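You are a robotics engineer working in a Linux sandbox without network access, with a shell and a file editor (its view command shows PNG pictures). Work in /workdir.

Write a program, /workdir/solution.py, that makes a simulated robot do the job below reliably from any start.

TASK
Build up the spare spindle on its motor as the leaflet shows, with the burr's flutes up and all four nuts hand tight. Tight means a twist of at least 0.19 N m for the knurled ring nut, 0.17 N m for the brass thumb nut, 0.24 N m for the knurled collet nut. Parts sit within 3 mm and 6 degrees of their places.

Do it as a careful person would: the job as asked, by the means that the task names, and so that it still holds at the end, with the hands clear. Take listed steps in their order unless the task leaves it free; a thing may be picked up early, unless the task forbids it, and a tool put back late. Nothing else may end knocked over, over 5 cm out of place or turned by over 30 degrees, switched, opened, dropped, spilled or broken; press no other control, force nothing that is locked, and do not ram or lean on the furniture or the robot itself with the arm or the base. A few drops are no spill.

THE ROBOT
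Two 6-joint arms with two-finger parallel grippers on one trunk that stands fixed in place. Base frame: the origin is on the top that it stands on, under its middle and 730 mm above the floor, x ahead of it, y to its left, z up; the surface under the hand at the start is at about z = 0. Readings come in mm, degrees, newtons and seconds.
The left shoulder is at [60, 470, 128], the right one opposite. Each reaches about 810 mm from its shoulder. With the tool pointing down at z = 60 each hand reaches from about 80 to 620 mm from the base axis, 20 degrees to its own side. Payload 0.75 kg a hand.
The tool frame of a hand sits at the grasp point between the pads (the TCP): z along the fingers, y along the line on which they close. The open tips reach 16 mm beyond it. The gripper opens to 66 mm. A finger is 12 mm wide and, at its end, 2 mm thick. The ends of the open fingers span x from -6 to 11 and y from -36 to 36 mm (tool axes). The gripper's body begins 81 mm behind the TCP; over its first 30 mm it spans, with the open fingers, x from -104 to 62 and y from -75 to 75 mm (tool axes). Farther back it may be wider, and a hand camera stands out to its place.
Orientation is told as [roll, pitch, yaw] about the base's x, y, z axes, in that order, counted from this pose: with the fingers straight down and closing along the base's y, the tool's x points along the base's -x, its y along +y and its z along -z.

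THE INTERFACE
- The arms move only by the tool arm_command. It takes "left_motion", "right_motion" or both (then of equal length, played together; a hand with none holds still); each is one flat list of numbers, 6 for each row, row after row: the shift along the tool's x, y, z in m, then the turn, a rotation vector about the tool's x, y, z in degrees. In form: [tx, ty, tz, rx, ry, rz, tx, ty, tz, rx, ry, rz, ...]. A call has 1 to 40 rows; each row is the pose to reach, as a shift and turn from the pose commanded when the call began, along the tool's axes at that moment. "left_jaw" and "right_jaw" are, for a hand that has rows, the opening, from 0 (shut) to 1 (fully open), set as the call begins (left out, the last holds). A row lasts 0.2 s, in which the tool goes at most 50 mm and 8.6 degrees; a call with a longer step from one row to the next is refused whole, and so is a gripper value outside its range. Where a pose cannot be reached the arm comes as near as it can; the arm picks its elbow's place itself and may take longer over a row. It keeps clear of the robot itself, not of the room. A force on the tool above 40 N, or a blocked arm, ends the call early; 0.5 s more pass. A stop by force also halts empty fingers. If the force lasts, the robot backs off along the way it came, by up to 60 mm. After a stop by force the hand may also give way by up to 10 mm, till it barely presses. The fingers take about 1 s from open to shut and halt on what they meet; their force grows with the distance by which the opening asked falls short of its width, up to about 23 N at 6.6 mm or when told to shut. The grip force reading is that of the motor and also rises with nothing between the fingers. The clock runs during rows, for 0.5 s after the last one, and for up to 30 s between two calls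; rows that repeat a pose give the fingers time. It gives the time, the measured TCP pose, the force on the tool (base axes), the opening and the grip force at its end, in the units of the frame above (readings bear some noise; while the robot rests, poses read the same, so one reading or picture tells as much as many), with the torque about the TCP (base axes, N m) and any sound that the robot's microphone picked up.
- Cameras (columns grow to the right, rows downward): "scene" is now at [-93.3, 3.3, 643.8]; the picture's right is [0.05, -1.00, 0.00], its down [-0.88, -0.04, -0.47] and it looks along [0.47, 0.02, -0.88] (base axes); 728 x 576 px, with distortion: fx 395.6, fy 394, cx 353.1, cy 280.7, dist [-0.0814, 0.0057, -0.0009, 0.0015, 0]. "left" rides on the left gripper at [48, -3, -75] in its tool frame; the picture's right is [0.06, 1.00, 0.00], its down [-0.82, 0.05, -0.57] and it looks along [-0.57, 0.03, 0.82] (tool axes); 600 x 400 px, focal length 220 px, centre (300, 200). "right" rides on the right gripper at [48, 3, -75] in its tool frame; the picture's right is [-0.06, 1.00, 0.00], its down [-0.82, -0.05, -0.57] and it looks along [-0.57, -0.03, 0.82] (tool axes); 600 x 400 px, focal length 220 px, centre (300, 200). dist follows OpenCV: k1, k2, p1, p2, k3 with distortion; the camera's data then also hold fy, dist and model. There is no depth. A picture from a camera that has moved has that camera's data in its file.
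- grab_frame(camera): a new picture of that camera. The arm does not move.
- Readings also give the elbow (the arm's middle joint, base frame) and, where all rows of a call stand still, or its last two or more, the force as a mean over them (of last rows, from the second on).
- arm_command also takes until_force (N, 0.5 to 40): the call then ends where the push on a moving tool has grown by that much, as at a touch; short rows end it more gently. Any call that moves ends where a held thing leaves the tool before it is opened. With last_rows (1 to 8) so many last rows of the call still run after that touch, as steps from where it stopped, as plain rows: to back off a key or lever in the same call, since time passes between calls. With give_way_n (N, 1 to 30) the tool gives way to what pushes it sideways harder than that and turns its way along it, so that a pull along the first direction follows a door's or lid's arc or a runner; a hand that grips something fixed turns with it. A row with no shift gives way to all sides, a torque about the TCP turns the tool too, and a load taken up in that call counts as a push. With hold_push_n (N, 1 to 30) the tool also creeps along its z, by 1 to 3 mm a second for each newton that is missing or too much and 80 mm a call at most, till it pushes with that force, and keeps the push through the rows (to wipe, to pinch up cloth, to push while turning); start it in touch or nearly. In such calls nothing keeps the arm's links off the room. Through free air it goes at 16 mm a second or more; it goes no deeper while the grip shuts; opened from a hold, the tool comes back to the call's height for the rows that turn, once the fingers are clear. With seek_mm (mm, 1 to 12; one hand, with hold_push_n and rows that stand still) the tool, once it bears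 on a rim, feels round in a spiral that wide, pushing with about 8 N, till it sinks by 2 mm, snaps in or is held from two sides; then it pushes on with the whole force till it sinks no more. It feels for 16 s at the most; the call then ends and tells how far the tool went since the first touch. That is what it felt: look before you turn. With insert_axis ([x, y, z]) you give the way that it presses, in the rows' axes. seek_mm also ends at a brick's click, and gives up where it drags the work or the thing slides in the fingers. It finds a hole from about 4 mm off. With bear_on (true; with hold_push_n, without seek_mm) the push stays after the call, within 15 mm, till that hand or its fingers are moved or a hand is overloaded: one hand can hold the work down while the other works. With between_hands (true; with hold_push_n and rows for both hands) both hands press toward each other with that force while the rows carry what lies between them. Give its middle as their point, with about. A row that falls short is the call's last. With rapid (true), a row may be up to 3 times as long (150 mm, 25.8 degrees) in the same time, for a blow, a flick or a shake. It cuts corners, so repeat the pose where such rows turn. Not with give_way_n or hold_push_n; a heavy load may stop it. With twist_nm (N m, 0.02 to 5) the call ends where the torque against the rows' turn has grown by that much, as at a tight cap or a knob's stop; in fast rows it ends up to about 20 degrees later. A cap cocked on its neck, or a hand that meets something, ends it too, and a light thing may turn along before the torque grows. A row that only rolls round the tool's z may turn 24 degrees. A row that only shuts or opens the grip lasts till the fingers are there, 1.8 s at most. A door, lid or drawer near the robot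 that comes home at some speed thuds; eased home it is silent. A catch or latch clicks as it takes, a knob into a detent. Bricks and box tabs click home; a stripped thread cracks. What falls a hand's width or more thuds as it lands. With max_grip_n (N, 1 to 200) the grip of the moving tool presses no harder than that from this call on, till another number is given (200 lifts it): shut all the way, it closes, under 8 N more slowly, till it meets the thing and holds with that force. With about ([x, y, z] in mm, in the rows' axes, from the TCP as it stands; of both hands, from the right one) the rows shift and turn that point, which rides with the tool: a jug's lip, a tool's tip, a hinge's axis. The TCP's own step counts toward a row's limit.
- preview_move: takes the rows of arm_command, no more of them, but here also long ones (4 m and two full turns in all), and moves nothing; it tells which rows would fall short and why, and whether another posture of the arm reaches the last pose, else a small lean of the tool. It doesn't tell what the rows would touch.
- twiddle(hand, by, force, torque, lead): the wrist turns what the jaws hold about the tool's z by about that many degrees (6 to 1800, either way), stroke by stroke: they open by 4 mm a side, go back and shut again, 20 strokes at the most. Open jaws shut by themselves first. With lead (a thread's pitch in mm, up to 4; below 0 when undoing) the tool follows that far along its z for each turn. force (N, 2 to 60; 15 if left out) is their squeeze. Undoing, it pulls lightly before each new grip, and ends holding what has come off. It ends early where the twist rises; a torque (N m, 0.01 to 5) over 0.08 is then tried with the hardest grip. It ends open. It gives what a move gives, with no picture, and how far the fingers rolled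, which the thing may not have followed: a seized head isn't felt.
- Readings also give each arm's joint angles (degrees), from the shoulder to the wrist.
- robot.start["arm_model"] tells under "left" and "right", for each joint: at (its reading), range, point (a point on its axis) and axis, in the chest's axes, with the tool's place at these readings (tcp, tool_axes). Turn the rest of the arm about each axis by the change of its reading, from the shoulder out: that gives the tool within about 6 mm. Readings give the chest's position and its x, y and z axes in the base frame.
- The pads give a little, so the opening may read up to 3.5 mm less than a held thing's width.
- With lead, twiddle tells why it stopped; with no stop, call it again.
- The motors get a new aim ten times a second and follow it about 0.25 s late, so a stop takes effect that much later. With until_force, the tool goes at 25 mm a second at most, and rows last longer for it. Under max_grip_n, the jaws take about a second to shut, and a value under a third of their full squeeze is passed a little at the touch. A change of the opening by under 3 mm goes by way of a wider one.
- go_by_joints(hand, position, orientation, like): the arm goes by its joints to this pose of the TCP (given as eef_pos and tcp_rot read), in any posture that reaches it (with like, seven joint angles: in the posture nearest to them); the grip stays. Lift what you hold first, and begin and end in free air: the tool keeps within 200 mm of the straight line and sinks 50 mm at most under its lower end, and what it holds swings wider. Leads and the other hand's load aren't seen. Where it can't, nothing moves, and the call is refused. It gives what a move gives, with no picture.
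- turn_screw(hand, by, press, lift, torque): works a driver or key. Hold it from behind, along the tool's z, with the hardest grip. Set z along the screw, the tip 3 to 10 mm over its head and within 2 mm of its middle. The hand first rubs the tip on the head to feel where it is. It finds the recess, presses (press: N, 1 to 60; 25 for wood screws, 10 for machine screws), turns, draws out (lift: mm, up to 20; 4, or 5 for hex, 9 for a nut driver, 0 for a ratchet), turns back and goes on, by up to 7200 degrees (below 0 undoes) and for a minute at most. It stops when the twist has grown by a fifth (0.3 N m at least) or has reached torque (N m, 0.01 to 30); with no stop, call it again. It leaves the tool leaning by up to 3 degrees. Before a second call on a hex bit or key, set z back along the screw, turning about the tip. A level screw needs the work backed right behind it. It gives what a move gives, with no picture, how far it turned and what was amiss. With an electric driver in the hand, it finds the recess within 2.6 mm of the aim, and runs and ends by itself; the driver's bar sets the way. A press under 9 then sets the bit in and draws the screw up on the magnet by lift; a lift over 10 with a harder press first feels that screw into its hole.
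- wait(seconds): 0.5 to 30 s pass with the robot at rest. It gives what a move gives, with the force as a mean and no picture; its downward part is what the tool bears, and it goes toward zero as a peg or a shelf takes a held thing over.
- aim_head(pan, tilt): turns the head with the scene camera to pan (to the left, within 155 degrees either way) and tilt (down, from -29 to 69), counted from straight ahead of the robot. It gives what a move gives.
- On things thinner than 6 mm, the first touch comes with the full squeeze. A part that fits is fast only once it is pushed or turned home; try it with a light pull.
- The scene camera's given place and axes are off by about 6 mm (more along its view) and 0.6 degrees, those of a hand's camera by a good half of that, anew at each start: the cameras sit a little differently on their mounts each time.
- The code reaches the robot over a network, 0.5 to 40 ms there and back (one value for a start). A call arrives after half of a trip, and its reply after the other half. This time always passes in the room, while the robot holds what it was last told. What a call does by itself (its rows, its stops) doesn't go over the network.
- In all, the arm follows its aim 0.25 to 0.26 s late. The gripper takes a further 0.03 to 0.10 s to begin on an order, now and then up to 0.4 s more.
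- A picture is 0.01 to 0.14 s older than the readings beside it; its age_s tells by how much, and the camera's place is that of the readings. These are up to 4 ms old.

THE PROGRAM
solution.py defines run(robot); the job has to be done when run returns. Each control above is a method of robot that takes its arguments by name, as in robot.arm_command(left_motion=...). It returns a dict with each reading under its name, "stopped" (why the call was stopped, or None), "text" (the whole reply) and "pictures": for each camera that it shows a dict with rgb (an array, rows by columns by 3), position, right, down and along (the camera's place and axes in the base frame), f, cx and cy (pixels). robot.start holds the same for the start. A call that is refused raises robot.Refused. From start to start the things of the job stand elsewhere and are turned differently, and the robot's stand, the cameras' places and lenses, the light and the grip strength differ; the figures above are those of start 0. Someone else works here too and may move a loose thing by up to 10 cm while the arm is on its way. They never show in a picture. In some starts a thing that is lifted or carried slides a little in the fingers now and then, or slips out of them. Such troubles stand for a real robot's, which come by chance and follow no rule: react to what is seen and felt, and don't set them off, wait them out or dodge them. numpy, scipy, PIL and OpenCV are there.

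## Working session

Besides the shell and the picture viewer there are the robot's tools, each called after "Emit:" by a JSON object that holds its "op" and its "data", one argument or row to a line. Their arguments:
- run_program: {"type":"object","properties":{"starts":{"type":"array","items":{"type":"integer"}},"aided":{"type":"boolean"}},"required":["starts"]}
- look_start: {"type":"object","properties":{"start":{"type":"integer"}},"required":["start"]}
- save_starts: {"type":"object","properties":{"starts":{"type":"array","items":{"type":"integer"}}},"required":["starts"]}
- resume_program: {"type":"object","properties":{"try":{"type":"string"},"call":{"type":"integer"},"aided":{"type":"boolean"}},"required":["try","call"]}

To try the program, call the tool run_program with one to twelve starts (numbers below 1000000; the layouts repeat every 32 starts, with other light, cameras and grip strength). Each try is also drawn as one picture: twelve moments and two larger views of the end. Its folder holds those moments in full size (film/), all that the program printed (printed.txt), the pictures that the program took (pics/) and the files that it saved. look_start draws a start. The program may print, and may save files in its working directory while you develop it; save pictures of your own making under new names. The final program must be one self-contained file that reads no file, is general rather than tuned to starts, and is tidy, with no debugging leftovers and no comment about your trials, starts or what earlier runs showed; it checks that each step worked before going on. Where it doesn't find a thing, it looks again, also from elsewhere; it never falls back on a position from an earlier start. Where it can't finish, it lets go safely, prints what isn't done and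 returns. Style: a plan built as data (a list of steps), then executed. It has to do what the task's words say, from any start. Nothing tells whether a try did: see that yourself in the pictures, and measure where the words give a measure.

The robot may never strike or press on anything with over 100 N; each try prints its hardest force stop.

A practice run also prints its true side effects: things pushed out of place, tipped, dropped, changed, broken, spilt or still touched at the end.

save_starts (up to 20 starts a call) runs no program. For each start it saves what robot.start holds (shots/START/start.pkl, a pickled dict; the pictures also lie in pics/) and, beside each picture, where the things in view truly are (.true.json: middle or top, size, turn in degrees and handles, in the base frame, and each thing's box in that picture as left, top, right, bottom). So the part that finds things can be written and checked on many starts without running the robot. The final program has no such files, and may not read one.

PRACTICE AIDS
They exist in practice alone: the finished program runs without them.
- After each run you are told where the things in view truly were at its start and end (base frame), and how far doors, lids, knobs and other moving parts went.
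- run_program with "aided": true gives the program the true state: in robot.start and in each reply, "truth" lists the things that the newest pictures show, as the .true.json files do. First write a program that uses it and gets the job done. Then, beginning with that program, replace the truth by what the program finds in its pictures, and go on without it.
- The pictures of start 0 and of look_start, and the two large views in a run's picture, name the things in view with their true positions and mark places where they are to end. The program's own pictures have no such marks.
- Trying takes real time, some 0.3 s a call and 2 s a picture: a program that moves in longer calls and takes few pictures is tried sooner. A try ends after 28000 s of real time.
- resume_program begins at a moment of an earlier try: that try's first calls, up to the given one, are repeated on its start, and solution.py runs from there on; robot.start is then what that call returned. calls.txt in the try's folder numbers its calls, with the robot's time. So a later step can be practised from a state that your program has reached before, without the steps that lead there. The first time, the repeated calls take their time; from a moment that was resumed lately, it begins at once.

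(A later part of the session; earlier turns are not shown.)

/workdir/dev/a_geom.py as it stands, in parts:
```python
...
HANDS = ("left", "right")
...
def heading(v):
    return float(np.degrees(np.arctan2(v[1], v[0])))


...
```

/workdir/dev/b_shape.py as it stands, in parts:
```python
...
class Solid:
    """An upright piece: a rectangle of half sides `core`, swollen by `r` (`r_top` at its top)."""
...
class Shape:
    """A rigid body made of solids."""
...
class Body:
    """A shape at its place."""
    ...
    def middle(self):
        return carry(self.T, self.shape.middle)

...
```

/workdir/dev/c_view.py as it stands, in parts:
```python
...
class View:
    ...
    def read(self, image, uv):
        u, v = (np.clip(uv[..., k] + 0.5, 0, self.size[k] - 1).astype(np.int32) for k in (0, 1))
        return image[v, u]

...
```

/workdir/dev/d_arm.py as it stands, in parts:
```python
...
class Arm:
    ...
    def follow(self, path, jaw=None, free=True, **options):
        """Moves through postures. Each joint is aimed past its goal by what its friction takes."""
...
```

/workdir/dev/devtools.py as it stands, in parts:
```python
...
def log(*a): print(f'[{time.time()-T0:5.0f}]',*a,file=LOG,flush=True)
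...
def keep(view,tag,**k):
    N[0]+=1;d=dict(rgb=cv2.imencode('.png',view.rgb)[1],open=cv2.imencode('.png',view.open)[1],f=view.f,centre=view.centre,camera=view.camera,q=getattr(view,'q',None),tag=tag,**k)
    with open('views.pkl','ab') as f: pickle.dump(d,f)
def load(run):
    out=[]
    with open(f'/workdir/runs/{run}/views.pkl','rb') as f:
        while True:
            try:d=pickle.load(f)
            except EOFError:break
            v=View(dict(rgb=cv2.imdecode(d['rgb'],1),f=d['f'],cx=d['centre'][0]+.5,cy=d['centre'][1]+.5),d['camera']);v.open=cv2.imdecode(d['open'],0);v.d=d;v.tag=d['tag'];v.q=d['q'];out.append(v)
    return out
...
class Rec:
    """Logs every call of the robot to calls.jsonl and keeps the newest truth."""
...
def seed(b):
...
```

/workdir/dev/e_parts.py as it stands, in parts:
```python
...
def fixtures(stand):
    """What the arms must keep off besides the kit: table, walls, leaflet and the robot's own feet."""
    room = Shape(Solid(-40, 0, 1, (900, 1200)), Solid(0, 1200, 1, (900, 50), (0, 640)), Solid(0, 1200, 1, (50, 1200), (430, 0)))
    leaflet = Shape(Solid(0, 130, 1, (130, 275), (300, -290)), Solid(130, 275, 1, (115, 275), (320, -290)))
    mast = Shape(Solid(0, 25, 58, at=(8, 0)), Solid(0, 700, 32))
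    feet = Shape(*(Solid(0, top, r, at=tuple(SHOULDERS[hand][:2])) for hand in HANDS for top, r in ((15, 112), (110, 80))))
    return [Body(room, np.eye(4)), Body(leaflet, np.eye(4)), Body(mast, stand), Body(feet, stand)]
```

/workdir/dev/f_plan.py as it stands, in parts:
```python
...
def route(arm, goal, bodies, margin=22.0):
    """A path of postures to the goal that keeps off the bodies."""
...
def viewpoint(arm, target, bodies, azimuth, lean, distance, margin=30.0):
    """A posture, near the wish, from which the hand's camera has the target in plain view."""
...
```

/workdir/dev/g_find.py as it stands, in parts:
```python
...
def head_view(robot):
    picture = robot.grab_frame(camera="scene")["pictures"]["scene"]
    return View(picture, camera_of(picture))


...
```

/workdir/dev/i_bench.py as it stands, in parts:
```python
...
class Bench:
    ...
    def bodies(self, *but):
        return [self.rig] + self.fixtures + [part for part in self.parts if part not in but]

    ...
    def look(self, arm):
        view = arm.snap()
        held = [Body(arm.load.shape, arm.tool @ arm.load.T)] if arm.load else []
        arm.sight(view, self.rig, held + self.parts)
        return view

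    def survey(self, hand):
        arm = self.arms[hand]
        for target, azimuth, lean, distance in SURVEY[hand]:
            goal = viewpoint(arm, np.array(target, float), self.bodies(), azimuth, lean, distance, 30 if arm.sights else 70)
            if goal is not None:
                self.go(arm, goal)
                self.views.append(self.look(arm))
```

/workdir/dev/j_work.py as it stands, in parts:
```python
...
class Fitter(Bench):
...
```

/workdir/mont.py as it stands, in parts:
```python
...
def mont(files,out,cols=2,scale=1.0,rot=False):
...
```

```bash
cd /workdir/runs; F='s/  */ /g; s/\[ /[/g; s/stopped in row.*): //; s/; the commanded.*//'; echo "--- 8"; sed -n '/== steel/,$p' 014_start8/log.txt | grep -c peck; python - <<'E'
import re
for blk in re.split(r'again|==',open('/workdir/runs/014_start8/log.txt').read())[1:]:
    D=[(float(m[0]),[float(x) for x in m[1].split()],float(m[2])) for m in re.findall(r'down (\S+) \[(.*?)\] (\S+)',blk)]
    print(' '.join(f'{z:.0f}:{(e[0]**2+e[1]**2)**.5:.1f}' for d,e,z in D),'pecks',blk.count('peck'),re.findall(r'held (\[.*?\] \S+)',blk)[0].replace('  ',' '))
E
for s in 0 32; do echo "--- $s"; tail -7 014_start$s/log.txt | cut -c8-220 | sed "$F"; done;  tail -3 014_start27/log.txt | cut -c8-220
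```

```text
--- 8
2
104:0.6 101:0.7 101:0.8 97:0.2 96:0.4 94:0.8 90:0.7 87:0.3 84:0.4 82:0.6 82:0.5 82:0.3 pecks 0 [-0.2  0.  -0.21 0.09 -0.66 -0.05] 0.89
103:1.5 103:0.8 99:0.2 97:0.2 95:0.3 92:0.4 90:0.5 88:0.5 85:0.5 84:0.3 82:0.4 82:0.3 82:0.3 pecks 0 [-0.05 0.05 0.15 -0.2 -1.73 0.14] 0.95
104:0.7 101:0.6 98:0.7 97:0.4 96:1.0 95:0.2 94:0.3 91:0.6 89:0.6 88:0.5 88:0.5 87:0.5 87:0.5 86:0.5 86:0.5 84:0.3 84:0.4 83:0.6 83:0.6 82:0.4 pecks 0 [ 0.08 -0.05 0.13 -0.03 -0.39 -0.01] 0.99
105:0.6 100:0.3 99:1.1 97:1.0 93:0.3 92:0.2 90:0.5 88:0.5 87:0.5 86:0.4 86:0.4 84:0.2 82:0.4 82:0.4 81:0.4 pecks 0 [ 0.08 0.01 0.13 -0.19 0.01 0.1 ] 0.99
103:1.1 103:0.8 99:0.2 97:0.6 94:0.9 92:0.4 90:0.5 86:0.2 85:0.3 83:0.2 82:0.4 82:0.4 82:0.5 pecks 0 [ 0.05 -0.04 0.18 0.03 0.03 -0.04] 0.96
105:1.0 104:1.1 102:1.2 100:0.6 97:0.8 96:0.4 93:0.5 91:0.4 88:0.5 86:0.2 84:0.5 82:0.6 82:0.8 82:0.9 pecks 0 [-0.41 0.25 -0.06 -0.47 -0.89 0.41] 0.84
106:1.8 104:1.2 100:0.5 98:0.9 97:0.4 94:0.7 92:0.4 91:0.7 89:1.0 86:1.1 84:1.0 81:0.9 81:1.2 81:1.2 pecks 0 [-0.09 0.07 0.18 0.04 -1.24 0.02] 0.88
105:0.2 104:0.1 100:0.7 99:0.5 97:0.4 95:0.3 92:0.4 89:1.1 87:1.3 85:1.1 83:1.0 82:0.9 82:0.9 81:1.1 pecks 0 [-0.02 0.04 0.01 0.08 -0.36 -0.02] 0.93
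104:0.5 103:0.6 100:0.7 98:0.9 95:0.6 92:0.2 91:1.0 90:1.2 87:1.1 85:1.2 82:1.0 81:1.4 81:1.4 81:1.5 pecks 0 [ 0.03 -0.01 0.02 0.11 -0.23 -0.06] 0.97
105:0.3 104:0.2 101:0.1 98:0.1 96:0.2 94:0.4 92:0.2 90:0.9 88:0.8 85:1.0 83:0.9 81:0.8 81:1.0 81:1.1 pecks 0 [ 0.04 0.01 0.02 0.03 -0.44 -0.01] 0.94
224:0.8 223:0.7 221:0.8 218:0.7 215:0.4 212:0.0 208:0.3 205:0.6 202:0.3 199:0.3 198:0.2 pecks 0 [-0.59 -0.11 1.44 0.15 0.66 -0.05] 0.54
226:1.4 222:1.1 218:0.9 216:0.8 213:0.2 211:0.0 209:0.1 207:0.1 204:0.1 201:0.1 199:0.2 198:0.2 pecks 0 [ 0.05 0.11 0.58 0.03 -1.9 -0.02] 0.7
225:0.1 221:0.5 218:0.7 215:0.8 213:0.5 211:0.4 209:0.5 206:0.2 204:0.5 201:0.6 199:0.5 199:0.5 197:0.7 pecks 0 [-0.21 0.02 0.46 -0.03 -0.67 0. ] 0.73
225:0.7 221:0.4 218:0.2 215:0.2 213:0.4 211:0.5 208:0.9 205:0.5 202:0.6 200:0.6 199:0.8 199:0.8 197:0.6 pecks 0 [-0.08 0.  0.09 0.47 -0.18 -0.1 ] 0.73
229:0.5 226:0.1 224:0.6 218:0.9 214:0.6 213:0.4 213:0.4 213:0.5 214:0.0 213:0.2 211:0.5 208:0.4 204:0.4 202:0.2 199:0.5 199:0.6 196:0.4 pecks 2 [-0.07 -0.01 0.12 0.11 -0.38 -0.02] 0.69
--- 0
 after TRUE [1. 0. 233.] tilt 0 yaw -50.0 132.5
 == knurled collet nut call 120
 grip left 0.2 10 [3.26 0. 23. ] [-59.07 47.15 54.01 0.82 67.9 -0.84] [-68.56 16.5 67.23 0.72 85.37 -0.36]
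 close left 0.93 [0.22 0.21 -0.07 -0.1 -0.01 0.01] 0.77 TRUE [130. -64. 24.] tilt 0 yaw -29.0
 at [1.14 0.77 2.97 -0.13 0.25 0.05]
 shut 31.2
 # 130 arm_command the held thing left the tool
--- 32
 == nose housing call 107
 grip left 0.7 10 [12.11 0. 73.23] [-66.32 -14.33 134.46 5.5 49.79 -25.79] [-65.9 17.74 76.38 -5.52 77.31 38.3 ]
 close left 0.86 [0.58 0.07 -0.51 0.05 -0.06 -0.02] 0.67 TRUE [-52. 195. 50.] tilt 0 yaw 150.0
 at [-0.33 0.5 0.59 -0.17 0.22 -0.14]
 shut 57.0
 # 113 arm_command the held thing left the tool
 held [-3. -0.06 4.33 0.26 -19.16 0.36] 0.22 foot [-7.76 -22.51 227.46] 18.7 TRUE [-52. 198. 50.] tilt 0 yaw 148.0
   grip left 7.3 30 [ 6.5  -0.   19.49] [-126.62   -4.45  147.01   22.06   62.07 -152.67] [-72.81   2.88 107.13  -4.62  39.56  13.38]
   close left 0.95 [ 2.25  0.06 -0.04  0.04 -0.38 -0.03] 0.75 TRUE [-153.  293.    8.] tilt 0 yaw 130.0
   # 154 arm_command left hand out of reach, approached as far as the arm can: row 4 (row 4: the arm would meet the robot's body; short by 12.0 mm and 0.0 degrees)
```

```bash
cd /workdir
export OPENBLAS_NUM_THREADS=1; cat > /tmp/t.py <<'E'
import sys,os;sys.path.insert(0,'/workdir/dev');os.chdir('/tmp')
from devtools import *
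V=[v for v in load('014_start27') if v.tag in('survey','scene')]
mont([np.ascontiguousarray(v.rgb[::-1,::-1]) for v in V[1:]]+[V[0].rgb[120:520,64:664]],'/tmp/m.png',3,.85)
E
python /tmp/t.py
```

```text
(no output)
```

View /tmp/m.png

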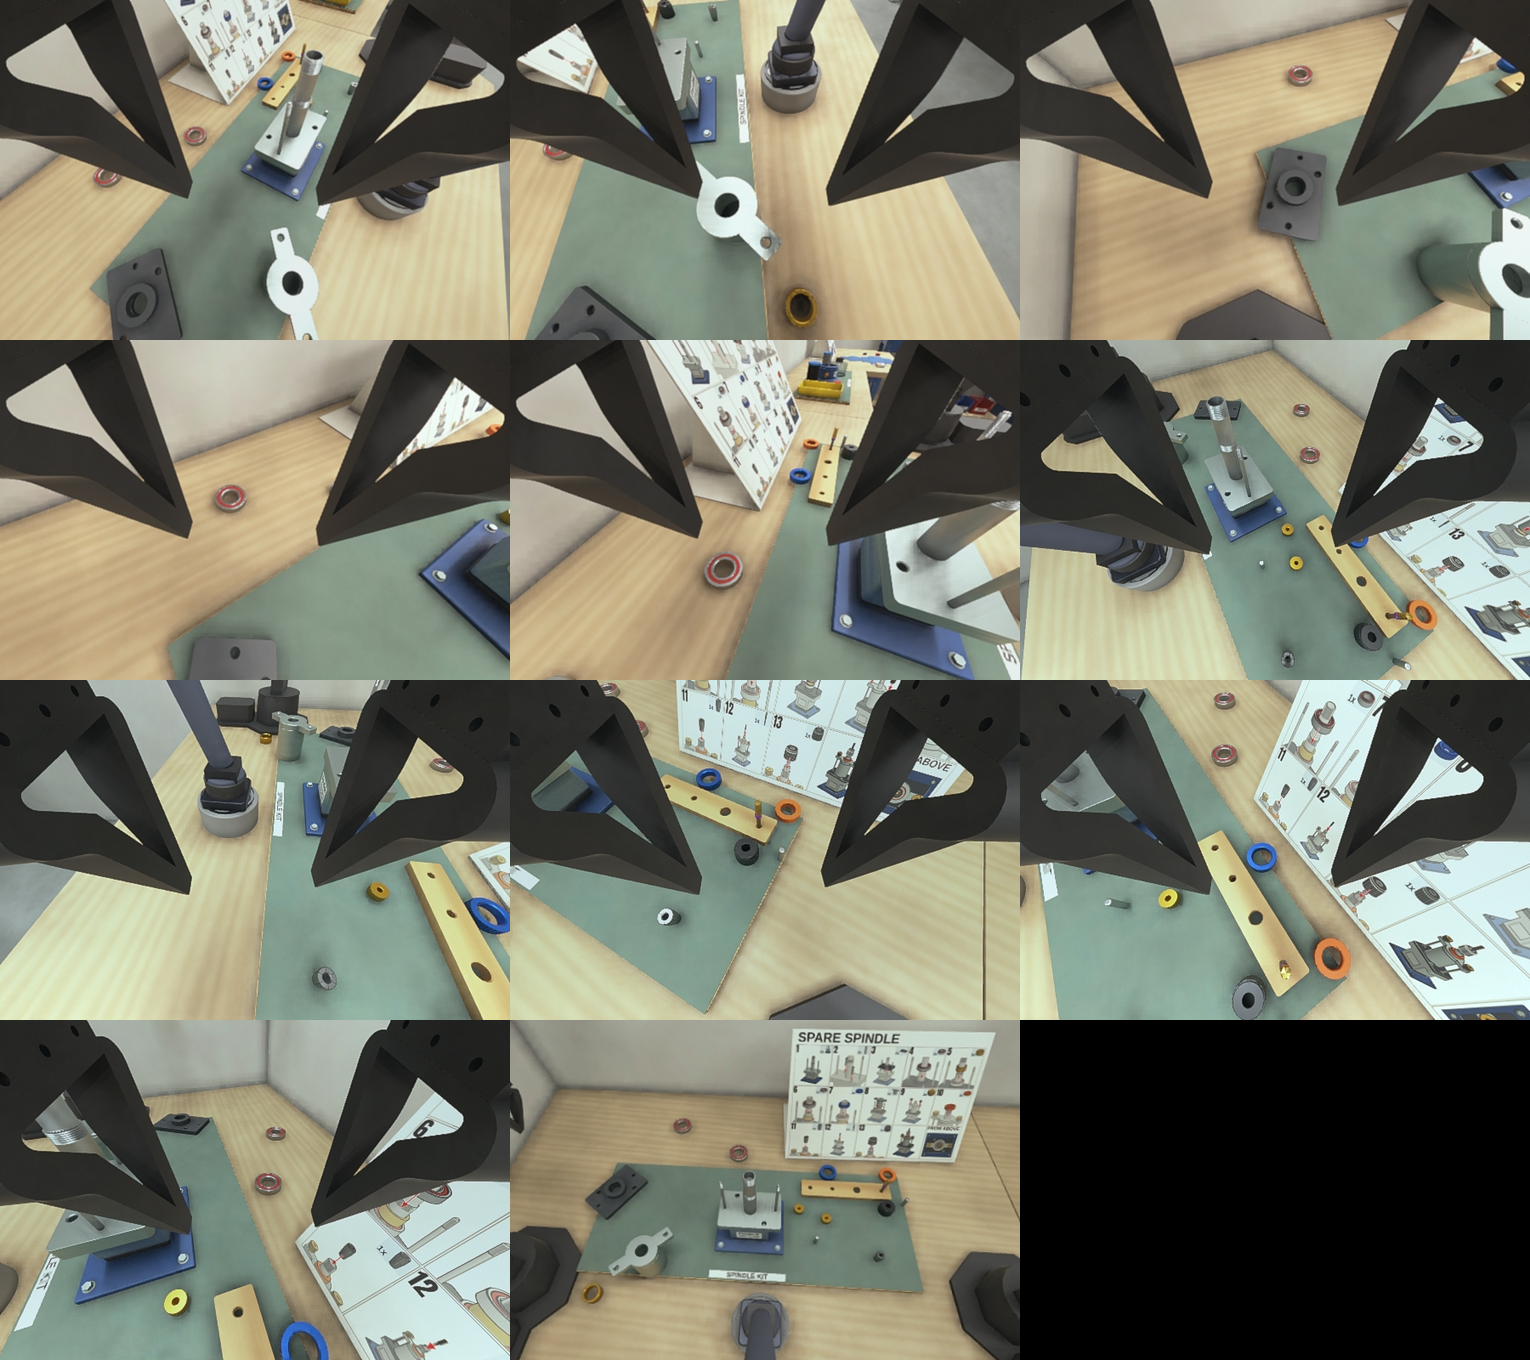

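```bash
cd /workdir; cp solution.py dev/exp_seq.py; cat > solution.py <<'E'
import sys,os;sys.path.insert(0,'/workdir/dev')
from devtools import *
def run(robot):
    robot=Rec(robot);b=Fitter(robot);b.fixtures.pop(1)
    b.fixtures.append(Body(Shape(Solid(0,130,1,(100,275),(310,-290)),Solid(130,275,1,(90,275),(330,-290))),np.eye(4)))
    for h in HANDS: b.arms[h].follow(route(b.arms[h],RESTS[h],b.bodies()))
    keep(head_view(robot),'scene')
    for h in HANDS: b.survey(h)
    for v in b.views: keep(v,'survey')
    seed(b)
    for h in HANDS[::-1]:
      arm=b.arms[h]
      for p in sorted(b.parts,key=lambda p:heading(p.middle-arm.root[:3,3])):
        if (p.middle[1]>-20)!=(h=='left'):continue
        q=viewpoint(arm,p.middle,b.bodies(p),heading(p.middle-arm.root[:3,3]),25,115+1.5*p.shape.radius,24)
        if q is None:log('no view',p.kind.name,p.middle);continue
        try:b.go(arm,q)
        except Trouble as e:log(e);continue
        v=b.look(arm);keep(v,'near',kind=p.kind.name,at=p.middle,truth=robot.last,share=v.share)
E
```

```text
(no output)
```

Emit:
{"op": "run_program", "data": {
  "starts": [66,68,69,73,75,78,80,84,87,92],
  "aided": true
}}

```text
start 66: the program ran to its end; ended at 104 s after 55 calls; force stops 0; side effects: none; picture: runs/015_start66/film.png
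truly, at the start (base frame, mm): steel dowel middle [466.0, 10.0, 15.0], turned -178.0 degrees; steel dowel middle [461.0, 44.0, 15.0], turned -133.0 degrees; end shield middle [430.0, 177.0, 23.0], turned -75.0 degrees; ball bearing middle [232.0, 422.0, 6.0], turned -59.0 degrees; ball bearing middle [234.0, 285.0, 18.0], turned -180.0 degrees; brass spacer middle [447.0, 329.0, 15.0], turned -58.0 degrees; nose housing middle [131.0, 229.0, 38.0], turned -32.0 degrees; dust ring middle [198.0, -255.0, 17.0], turned 10.0 degrees; spring collet middle [416.0, -72.0, 26.0], turned 28.0 degrees; gold trimming burr middle [385.0, -260.0, 43.0], turned -90.0 degrees; knurled ring nut middle [352.0, -368.0, 6.0], turned 116.0 degrees; brass thumb nut middle [241.0, 179.0, 20.0], turned -82.0 degrees; brass thumb nut middle [140.0, -176.0, 8.0], turned -56.0 degrees; knurled collet nut middle [263.0, -303.0, 24.0], turned -51.0 degrees; spindle motor middle [290.0, 30.0, 114.0], turned -90.0 degrees; spindle kit board middle [305.0, 30.0, 12.0], turned -90.0 degrees
truly, at the end (base frame, mm): steel dowel middle [466.0, 10.0, 15.0], turned -178.0 degrees; end shield middle [430.0, 177.0, 23.0], turned -75.0 degrees; ball bearing middle [232.0, 422.0, 6.0], turned -59.0 degrees; ball bearing middle [234.0, 285.0, 18.0], turned -180.0 degrees; brass spacer middle [447.0, 329.0, 15.0], turned -58.0 degrees; nose housing middle [131.0, 229.0, 38.0], turned -32.0 degrees; dust ring middle [198.0, -255.0, 17.0], turned 10.0 degrees; spring collet middle [416.0, -72.0, 26.0], turned 28.0 degrees; gold trimming burr middle [385.0, -260.0, 43.0], turned -90.0 degrees; knurled ring nut middle [352.0, -368.0, 6.0], turned 116.0 degrees; brass thumb nut middle [241.0, 179.0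, 20.0], turned -82.0 degrees; brass thumb nut middle [140.0, -176.0, 8.0], turned -56.0 degrees; knurled collet nut middle [263.0, -303.0, 24.0], turned -51.0 degrees; spindle motor middle [290.0, 30.0, 114.0], turned -90.0 degrees; spindle leaflet middle [574.0, -246.0, 133.0], turned -92.0 degrees; spindle kit board middle [305.0, 30.0, 12.0], turned -90.0 degrees

start 68: the program ran to its end; ended at 102 s after 55 calls; force stops 0; side effects: none; picture: runs/015_start68/film.png
truly, at the start (base frame, mm): steel dowel middle [426.0, -49.0, 27.0], turned 51.0 degrees; steel dowel middle [357.0, -206.0, 27.0], turned 19.0 degrees; end shield middle [481.0, 171.0, 18.0], turned 136.0 degrees; ball bearing middle [431.0, 53.0, 18.0], turned -174.0 degrees; ball bearing middle [220.0, 402.0, 6.0], turned -146.0 degrees; brass spacer middle [252.0, 277.0, 20.0], turned -55.0 degrees; nose housing middle [478.0, 397.0, 29.0], turned -51.0 degrees; dust ring middle [380.0, -320.0, 13.0], turned 37.0 degrees; spring collet middle [268.0, -65.0, 26.0], turned 76.0 degrees; gold trimming burr middle [385.0, -260.0, 43.0], turned -90.0 degrees; knurled ring nut middle [236.0, 188.0, 18.0], turned -36.0 degrees; brass thumb nut middle [326.0, -166.0, 20.0], turned 20.0 degrees; brass thumb nut middle [314.0, -305.0, 20.0], turned 9.0 degrees; knurled collet nut middle [148.0, -218.0, 12.0], turned -144.0 degrees; spindle motor middle [290.0, 30.0, 114.0], turned -90.0 degrees; spindle kit board middle [305.0, 30.0, 12.0], turned -90.0 degrees
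truly, at the end (base frame, mm): steel dowel middle [426.0, -49.0, 27.0], turned 51.0 degrees; steel dowel middle [357.0, -206.0, 27.0], turned 19.0 degrees; end shield middle [481.0, 171.0, 18.0], turned 136.0 degrees; ball bearing middle [431.0, 53.0, 18.0], turned -174.0 degrees; ball bearing middle [220.0, 402.0, 6.0], turned -146.0 degrees; brass spacer middle [252.0, 277.0, 20.0], turned -55.0 degrees; nose housing middle [478.0, 397.0, 29.0], turned -51.0 degrees; dust ring middle [380.0, -320.0, 13.0], turned 37.0 degrees; spring collet middle [268.0, -65.0, 26.0], turned 76.0 degrees; gold trimming burr middle [385.0, -260.0, 43.0], turned -90.0 degrees; knurled ring nut middle [236.0, 188.0, 18.0], turned -36.0 degrees; brass thumb nut middle [326.0, -166.0, 20.0], turned 20.0 degrees; brass thumb nut middle [314.0, -305.0, 20.0], turned 9.0 degrees; knurled collet nut middle [148.0, -218.0, 12.0], turned -144.0 degrees; spindle motor middle [290.0, 30.0, 114.0], turned -90.0 degrees; spindle leaflet middle [567.0, -273.0, 133.0], turned -87.0 degrees

start 69: the program ran to its end; ended at 102 s after 55 calls; force stops 0; side effects: none; picture: runs/015_start69/film.png
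truly, at the start (base frame, mm): steel dowel middle [372.0, 105.0, 27.0], turned -91.0 degrees; steel dowel middle [403.0, 119.0, 27.0], turned -89.0 degrees; end shield middle [374.0, 221.0, 23.0], turned -14.0 degrees; ball bearing middle [61.0, 170.0, 6.0], turned -131.0 degrees; ball bearing middle [469.0, 403.0, 6.0], turned -20.0 degrees; brass spacer middle [237.0, 353.0, 20.0], turned -84.0 degrees; nose housing middle [255.0, 195.0, 50.0], turned -90.0 degrees; dust ring middle [89.0, -111.0, 5.0], turned -3.0 degrees; spring collet middle [427.0, -170.0, 26.0], turned 146.0 degrees; gold trimming burr middle [385.0, -260.0, 43.0], turned -90.0 degrees; knurled ring nut middle [224.0, -127.0, 18.0], turned 36.0 degrees; brass thumb nut middle [354.0, -158.0, 20.0], turned 172.0 degrees; brass thumb nut middle [446.0, -265.0, 11.0], turned 139.0 degrees; knurled collet nut middle [416.0, 42.0, 24.0], turned -118.0 degrees; spindle motor middle [290.0, 30.0, 114.0], turned -90.0 degrees; spindle kit board middle [305.0, 30.0, 12.0], turned -90.0 degrees
truly, at the end (base frame, mm): steel dowel middle [372.0, 105.0, 27.0], turned -91.0 degrees; steel dowel middle [403.0, 119.0, 27.0], turned -89.0 degrees; end shield middle [374.0, 221.0, 23.0], turned -14.0 degrees; ball bearing middle [61.0, 170.0, 6.0], turned -131.0 degrees; ball bearing middle [469.0, 403.0, 6.0], turned -20.0 degrees; brass spacer middle [237.0, 353.0, 20.0], turned -84.0 degrees; nose housing middle [255.0, 195.0, 50.0], turned -90.0 degrees; dust ring middle [89.0, -111.0, 5.0], turned -3.0 degrees; spring collet middle [427.0, -170.0, 26.0], turned 146.0 degrees; gold trimming burr middle [385.0, -260.0, 43.0], turned -90.0 degrees; knurled ring nut middle [224.0, -127.0, 18.0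], turned 36.0 degrees; brass thumb nut middle [354.0, -158.0, 20.0], turned 172.0 degrees; brass thumb nut middle [446.0, -265.0, 11.0], turned 139.0 degrees; spindle motor middle [290.0, 30.0, 114.0], turned -90.0 degrees; spindle kit board middle [305.0, 30.0, 12.0], turned -90.0 degrees; spindle leaflet middle [574.0, -270.0, 133.0], turned -90.0 degrees

start 73: the program ran to its end; ended at 89 s after 53 calls; force stops 0; side effects: none; picture: runs/015_start73/film.png
truly, at the start (base frame, mm): steel dowel middle [140.0, -178.0, 15.0], turned -112.0 degrees; steel dowel middle [201.0, -150.0, 27.0], turned 58.0 degrees; end shield middle [459.0, 52.0, 20.0], turned 34.0 degrees; ball bearing middle [65.0, 224.0, 6.0], turned 168.0 degrees; ball bearing middle [499.0, 179.0, 6.0], turned -18.0 degrees; brass spacer middle [376.0, 245.0, 20.0], turned 5.0 degrees; nose housing middle [308.0, 413.0, 38.0], turned -89.0 degrees; dust ring middle [261.0, -192.0, 17.0], turned -34.0 degrees; spring collet middle [345.0, -334.0, 8.0], turned -26.0 degrees; gold trimming burr middle [385.0, -260.0, 43.0], turned -90.0 degrees; knurled ring nut middle [193.0, -218.0, 18.0], turned -116.0 degrees; brass thumb nut middle [352.0, 149.0, 20.0], turned 82.0 degrees; brass thumb nut middle [160.0, 130.0, 11.0], turned -88.0 degrees; knurled collet nut middle [269.0, -336.0, 15.0], turned -180.0 degrees; spindle motor middle [290.0, 30.0, 114.0], turned -90.0 degrees; spindle kit board middle [305.0, 30.0, 12.0], turned -90.0 degrees
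truly, at the end (base frame, mm): steel dowel middle [140.0, -178.0, 15.0], turned -112.0 degrees; steel dowel middle [201.0, -150.0, 27.0], turned 58.0 degrees; end shield middle [459.0, 52.0, 20.0], turned 34.0 degrees; ball bearing middle [65.0, 224.0, 6.0], turned 168.0 degrees; ball bearing middle [499.0, 179.0, 6.0], turned -18.0 degrees; brass spacer middle [376.0, 245.0, 20.0], turned 5.0 degrees; nose housing middle [308.0, 413.0, 38.0], turned -89.0 degrees; dust ring middle [261.0, -192.0, 17.0], turned -34.0 degrees; spring collet middle [345.0, -334.0, 8.0], turned -26.0 degrees; gold trimming burr middle [385.0, -260.0, 43.0], turned -90.0 degrees; knurled ring nut middle [193.0, -218.0, 18.0], turned -116.0 degrees; brass thumb nut middle [352.0, 149.0, 20.0], turned 82.0 degrees; brass thumb nut middle [160.0, 130.0, 11.0], turned -88.0 degrees; knurled collet nut middle [269.0, -336.0, 15.0], turned -180.0 degrees; spindle leaflet middle [561.0, -274.0, 133.0], turned -86.0 degrees; spindle motor middle [290.0, 30.0, 114.0], turned -90.0 degrees

start 75: the program ran to its end; ended at 98 s after 55 calls; force stops 0; side effects: none; picture: runs/015_start75/film.png
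truly, at the start (base frame, mm): steel dowel middle [202.0, 4.0, 27.0], turned 159.0 degrees; steel dowel middle [136.0, -176.0, 15.0], turned 153.0 degrees; end shield middle [447.0, 102.0, 21.0], turned 148.0 degrees; ball bearing middle [189.0, 207.0, 18.0], turned -87.0 degrees; ball bearing middle [412.0, 252.0, 18.0], turned 28.0 degrees; brass spacer middle [477.0, 320.0, 8.0], turned -105.0 degrees; nose housing middle [180.0, 366.0, 46.0], turned -105.0 degrees; dust ring middle [278.0, -133.0, 17.0], turned -47.0 degrees; spring collet middle [279.0, -226.0, 26.0], turned -139.0 degrees; gold trimming burr middle [385.0, -260.0, 43.0], turned -90.0 degrees; knurled ring nut middle [498.0, -5.0, 6.0], turned 155.0 degrees; brass thumb nut middle [214.0, -70.0, 20.0], turned -32.0 degrees; brass thumb nut middle [330.0, -307.0, 20.0], turned -72.0 degrees; knurled collet nut middle [182.0, -264.0, 24.0], turned 165.0 degrees; spindle motor middle [290.0, 30.0, 114.0], turned -90.0 degrees; spindle kit board middle [305.0, 30.0, 12.0], turned -90.0 degrees
truly, at the end (base frame, mm): steel dowel middle [202.0, 4.0, 27.0], turned 159.0 degrees; steel dowel middle [136.0, -176.0, 15.0], turned 153.0 degrees; end shield middle [447.0, 102.0, 21.0], turned 148.0 degrees; ball bearing middle [189.0, 207.0, 18.0], turned -87.0 degrees; ball bearing middle [412.0, 252.0, 18.0], turned 28.0 degrees; brass spacer middle [477.0, 320.0, 8.0], turned -105.0 degrees; nose housing middle [180.0, 366.0, 46.0], turned -105.0 degrees; dust ring middle [278.0, -133.0, 17.0], turned -47.0 degrees; spring collet middle [279.0, -226.0, 26.0], turned -139.0 degrees; gold trimming burr middle [385.0, -260.0, 43.0], turned -90.0 degrees; knurled ring nut middle [498.0, -5.0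, 6.0], turned 155.0 degrees; brass thumb nut middle [214.0, -70.0, 20.0], turned -32.0 degrees; brass thumb nut middle [330.0, -307.0, 20.0], turned -72.0 degrees; knurled collet nut middle [182.0, -264.0, 24.0], turned 165.0 degrees; spindle motor middle [290.0, 30.0, 114.0], turned -90.0 degrees; spindle kit board middle [305.0, 30.0, 12.0], turned -90.0 degrees

start 78: the program ran to its end; ended at 94 s after 55 calls; force stops 0; side effects: none; picture: runs/015_start78/film.png
truly, at the start (base frame, mm): steel dowel middle [354.0, -287.0, 27.0], turned -127.0 degrees; steel dowel middle [452.0, -234.0, 4.0], turned -91.0 degrees; end shield middle [473.0, 303.0, 19.0], turned -31.0 degrees; ball bearing middle [412.0, 44.0, 18.0], turned -113.0 degrees; ball bearing middle [156.0, 191.0, 12.0], turned 155.0 degrees; brass spacer middle [454.0, 185.0, 8.0], turned 178.0 degrees; nose housing middle [254.0, 435.0, 29.0], turned -173.0 degrees; dust ring middle [242.0, -323.0, 12.0], turned 170.0 degrees; spring collet middle [438.0, -344.0, 14.0], turned -16.0 degrees; gold trimming burr middle [385.0, -260.0, 43.0], turned -90.0 degrees; knurled ring nut middle [228.0, -246.0, 18.0], turned -35.0 degrees; brass thumb nut middle [273.0, -93.0, 20.0], turned -70.0 degrees; brass thumb nut middle [308.0, -186.0, 20.0], turned -147.0 degrees; knurled collet nut middle [252.0, -174.0, 24.0], turned -64.0 degrees; spindle motor middle [290.0, 30.0, 114.0], turned -90.0 degrees; spindle leaflet middle [567.0, -297.0, 133.0], turned -89.0 degrees
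truly, at the end (base frame, mm): steel dowel middle [354.0, -287.0, 27.0], turned -127.0 degrees; steel dowel middle [452.0, -234.0, 4.0], turned -91.0 degrees; end shield middle [473.0, 303.0, 19.0], turned -31.0 degrees; ball bearing middle [412.0, 44.0, 18.0], turned -113.0 degrees; ball bearing middle [156.0, 191.0, 12.0], turned 155.0 degrees; brass spacer middle [454.0, 185.0, 8.0], turned 178.0 degrees; nose housing middle [254.0, 435.0, 29.0], turned -173.0 degrees; dust ring middle [242.0, -323.0, 12.0], turned 170.0 degrees; spring collet middle [438.0, -344.0, 14.0], turned -16.0 degrees; gold trimming burr middle [385.0, -260.0, 43.0], turned -90.0 degrees; knurled ring nut middle [228.0, -246.0, 18.0], turned -35.0 degrees; brass thumb nut middle [273.0, -93.0, 20.0], turned -70.0 degrees; brass thumb nut middle [308.0, -186.0, 20.0], turned -147.0 degrees; knurled collet nut middle [252.0, -174.0, 24.0], turned -64.0 degrees; spindle leaflet middle [567.0, -297.0, 133.0], turned -89.0 degrees

start 80: the program ran to its end; ended at 86 s after 42 calls; force stops 0; side effects: none; picture: runs/015_start80/film.png
truly, at the start (base frame, mm): steel dowel middle [172.0, -263.0, 15.0], turned 22.0 degrees; steel dowel middle [452.0, -232.0, 15.0], turned -16.0 degrees; end shield middle [461.0, 183.0, 20.0], turned -14.0 degrees; ball bearing middle [63.0, 291.0, 6.0], turned 29.0 degrees; ball bearing middle [557.0, 301.0, 6.0], turned -72.0 degrees; brass spacer middle [222.0, 411.0, 8.0], turned -173.0 degrees; nose housing middle [298.0, 310.0, 50.0], turned -165.0 degrees; dust ring middle [387.0, -54.0, 17.0], turned 163.0 degrees; spring collet middle [456.0, 34.0, 14.0], turned -176.0 degrees; gold trimming burr middle [385.0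, -260.0, 43.0], turned -90.0 degrees; knurled ring nut middle [247.0, -205.0, 18.0], turned 123.0 degrees; brass thumb nut middle [178.0, 206.0, 20.0], turned -124.0 degrees; brass thumb nut middle [385.0, 73.0, 20.0], turned 23.0 degrees; knurled collet nut middle [461.0, -269.0, 15.0], turned 95.0 degrees; spindle motor middle [290.0, 30.0, 114.0], turned -90.0 degrees; spindle kit board middle [305.0, 30.0, 12.0], turned -90.0 degrees
truly, at the end (base frame, mm): steel dowel middle [172.0, -263.0, 15.0], turned 22.0 degrees; steel dowel middle [452.0, -232.0, 15.0], turned -16.0 degrees; end shield middle [461.0, 183.0, 20.0], turned -14.0 degrees; ball bearing middle [63.0, 291.0, 6.0], turned 29.0 degrees; ball bearing middle [557.0, 301.0, 6.0], turned -72.0 degrees; brass spacer middle [222.0, 411.0, 8.0], turned -173.0 degrees; nose housing middle [298.0, 310.0, 50.0], turned -165.0 degrees; dust ring middle [387.0, -54.0, 17.0], turned 163.0 degrees; gold trimming burr middle [385.0, -260.0, 43.0], turned -90.0 degrees; knurled ring nut middle [247.0, -205.0, 18.0], turned 123.0 degrees; brass thumb nut middle [178.0, 206.0, 20.0], turned -124.0 degrees; brass thumb nut middle [385.0, 73.0, 20.0], turned 23.0 degrees; knurled collet nut middle [461.0, -269.0, 15.0], turned 95.0 degrees; spindle leaflet middle [580.0, -277.0, 133.0], turned -91.0 degrees

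start 84: the program ran to its end; ended at 102 s after 55 calls; force stops 0; side effects: none; picture: runs/015_start84/film.png
truly, at the start (base frame, mm): steel dowel middle [266.0, -308.0, 27.0], turned -15.0 degrees; steel dowel middle [303.0, -83.0, 27.0], turned 26.0 degrees; end shield middle [208.0, 416.0, 18.0], turned 42.0 degrees; ball bearing middle [332.0, 392.0, 12.0], turned 167.0 degrees; ball bearing middle [577.0, 239.0, 6.0], turned -164.0 degrees; brass spacer middle [403.0, 414.0, 8.0], turned -127.0 degrees; nose housing middle [92.0, 113.0, 29.0], turned 111.0 degrees; dust ring middle [277.0, -257.0, 17.0], turned 89.0 degrees; spring collet middle [388.0, -297.0, 26.0], turned 140.0 degrees; gold trimming burr middle [385.0, -260.0, 43.0], turned -90.0 degrees; knurled ring nut middle [126.0, -244.0, 6.0], turned -135.0 degrees; brass thumb nut middle [424.0, -16.0, 20.0], turned 152.0 degrees; brass thumb nut middle [449.0, -238.0, 11.0], turned -91.0 degrees; knurled collet nut middle [288.0, -348.0, 12.0], turned -77.0 degrees; spindle motor middle [290.0, 30.0, 114.0], turned -90.0 degrees; spindle kit board middle [305.0, 30.0, 12.0], turned -90.0 degrees
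truly, at the end (base frame, mm): steel dowel middle [266.0, -308.0, 27.0], turned -15.0 degrees; steel dowel middle [303.0, -83.0, 27.0], turned 26.0 degrees; end shield middle [208.0, 416.0, 18.0], turned 42.0 degrees; ball bearing middle [332.0, 392.0, 12.0], turned 167.0 degrees; ball bearing middle [577.0, 239.0, 6.0], turned -164.0 degrees; brass spacer middle [403.0, 414.0, 8.0], turned -127.0 degrees; nose housing middle [92.0, 113.0, 29.0], turned 111.0 degrees; dust ring middle [277.0, -257.0, 17.0], turned 89.0 degrees; spring collet middle [388.0, -297.0, 26.0], turned 140.0 degrees; gold trimming burr middle [385.0, -260.0, 43.0], turned -90.0 degrees; knurled ring nut middle [126.0, -244.0, 6.0], turned -135.0 degrees; brass thumb nut middle [424.0, -16.0, 20.0], turned 152.0 degrees; brass thumb nut middle [449.0, -238.0, 11.0], turned -91.0 degrees; knurled collet nut middle [288.0, -348.0, 12.0], turned -77.0 degrees; spindle motor middle [290.0, 30.0, 114.0], turned -90.0 degrees; spindle kit board middle [305.0, 30.0, 12.0], turned -90.0 degrees

start 87: the program ran to its end; ended at 105 s after 55 calls; force stops 0; side effects: none; picture: runs/015_start87/film.png
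truly, at the start (base frame, mm): steel dowel middle [451.0, -83.0, 4.0], turned 90.0 degrees; steel dowel middle [185.0, 99.0, 27.0], turned -135.0 degrees; end shield middle [146.0, 236.0, 19.0], turned 61.0 degrees; ball bearing middle [207.0, 413.0, 6.0], turned -26.0 degrees; ball bearing middle [471.0, 421.0, 6.0], turned -160.0 degrees; brass spacer middle [469.0, 316.0, 8.0], turned -149.0 degrees; nose housing middle [502.0, 10.0, 29.0], turned 83.0 degrees; dust ring middle [439.0, -269.0, 15.0], turned -127.0 degrees; spring collet middle [160.0, -138.0, 8.0], turned -98.0 degrees; gold trimming burr middle [385.0, -260.0, 43.0], turned -90.0 degrees; knurled ring nut middle [256.0, -251.0, 18.0], turned 22.0 degrees; brass thumb nut middle [194.0, -188.0, 20.0], turned 39.0 degrees; brass thumb nut middle [268.0, -340.0, 8.0], turned 62.0 degrees; knurled collet nut middle [412.0, -333.0, 12.0], turned -127.0 degrees; spindle motor middle [290.0, 30.0, 114.0], turned -90.0 degrees; spindle kit board middle [305.0, 30.0, 12.0], turned -90.0 degrees
truly, at the end (base frame, mm): steel dowel middle [451.0, -83.0, 4.0], turned 90.0 degrees; steel dowel middle [185.0, 99.0, 27.0], turned -135.0 degrees; end shield middle [146.0, 236.0, 19.0], turned 61.0 degrees; ball bearing middle [207.0, 413.0, 6.0], turned -26.0 degrees; ball bearing middle [471.0, 421.0, 6.0], turned -160.0 degrees; brass spacer middle [469.0, 316.0, 8.0], turned -149.0 degrees; nose housing middle [502.0, 10.0, 29.0], turned 83.0 degrees; dust ring middle [439.0, -269.0, 15.0], turned -127.0 degrees; spring collet middle [160.0, -138.0, 8.0], turned -98.0 degrees; gold trimming burr middle [385.0, -260.0, 43.0], turned -90.0 degrees; knurled ring nut middle [256.0, -251.0, 18.0], turned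 22.0 degrees; brass thumb nut middle [194.0, -188.0, 20.0], turned 39.0 degrees; brass thumb nut middle [268.0, -340.0, 8.0], turned 62.0 degrees; knurled collet nut middle [412.0, -333.0, 12.0], turned -127.0 degrees; spindle leaflet middle [574.0, -270.0, 133.0], turned -90.0 degrees; spindle motor middle [290.0, 30.0, 114.0], turned -90.0 degrees

start 92: the program ran to its end; ended at 100 s after 55 calls; force stops 0; side effects: none; picture: runs/015_start92/film.png
truly, at the start (base frame, mm): steel dowel middle [201.0, -43.0, 27.0], turned 55.0 degrees; steel dowel middle [168.0, 105.0, 15.0], turned -147.0 degrees; end shield middle [326.0, 199.0, 23.0], turned -171.0 degrees; ball bearing middle [77.0, 338.0, 6.0], turned 25.0 degrees; ball bearing middle [503.0, 212.0, 6.0], turned 53.0 degrees; brass spacer middle [303.0, 381.0, 15.0], turned 170.0 degrees; nose housing middle [84.0, 200.0, 29.0], turned 104.0 degrees; dust ring middle [170.0, -195.0, 15.0], turned -81.0 degrees; spring collet middle [449.0, -65.0, 8.0], turned 92.0 degrees; gold trimming burr middle [385.0, -260.0, 43.0], turned -90.0 degrees; knurled ring nut middle [272.0, -176.0, 18.0], turned 38.0 degrees; brass thumb nut middle [425.0, -267.0, 20.0], turned -66.0 degrees; brass thumb nut middle [446.0, -171.0, 8.0], turned 166.0 degrees; knurled collet nut middle [335.0, -231.0, 24.0], turned 125.0 degrees; spindle motor middle [290.0, 30.0, 114.0], turned -90.0 degrees; spindle kit board middle [305.0, 30.0, 12.0], turned -90.0 degrees
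truly, at the end (base frame, mm): steel dowel middle [201.0, -43.0, 27.0], turned 55.0 degrees; steel dowel middle [168.0, 105.0, 15.0], turned -147.0 degrees; end shield middle [326.0, 199.0, 23.0], turned -171.0 degrees; ball bearing middle [77.0, 338.0, 6.0], turned 25.0 degrees; ball bearing middle [503.0, 212.0, 6.0], turned 53.0 degrees; brass spacer middle [303.0, 381.0, 15.0], turned 170.0 degrees; nose housing middle [84.0, 200.0, 29.0], turned 104.0 degrees; dust ring middle [170.0, -195.0, 15.0], turned -81.0 degrees; spring collet middle [449.0, -65.0, 8.0], turned 92.0 degrees; gold trimming burr middle [385.0, -260.0, 43.0], turned -90.0 degrees; knurled ring nut middle [272.0, -176.0, 18.0], turned 38.0 degrees; brass thumb nut middle [425.0, -267.0, 20.0], turned -66.0 degrees; brass thumb nut middle [446.0, -171.0, 8.0], turned 166.0 degrees; knurled collet nut middle [335.0, -231.0, 24.0], turned 125.0 degrees; spindle motor middle [290.0, 30.0, 114.0], turned -90.0 degrees; spindle kit board middle [305.0, 30.0, 12.0], turned -90.0 degrees
```

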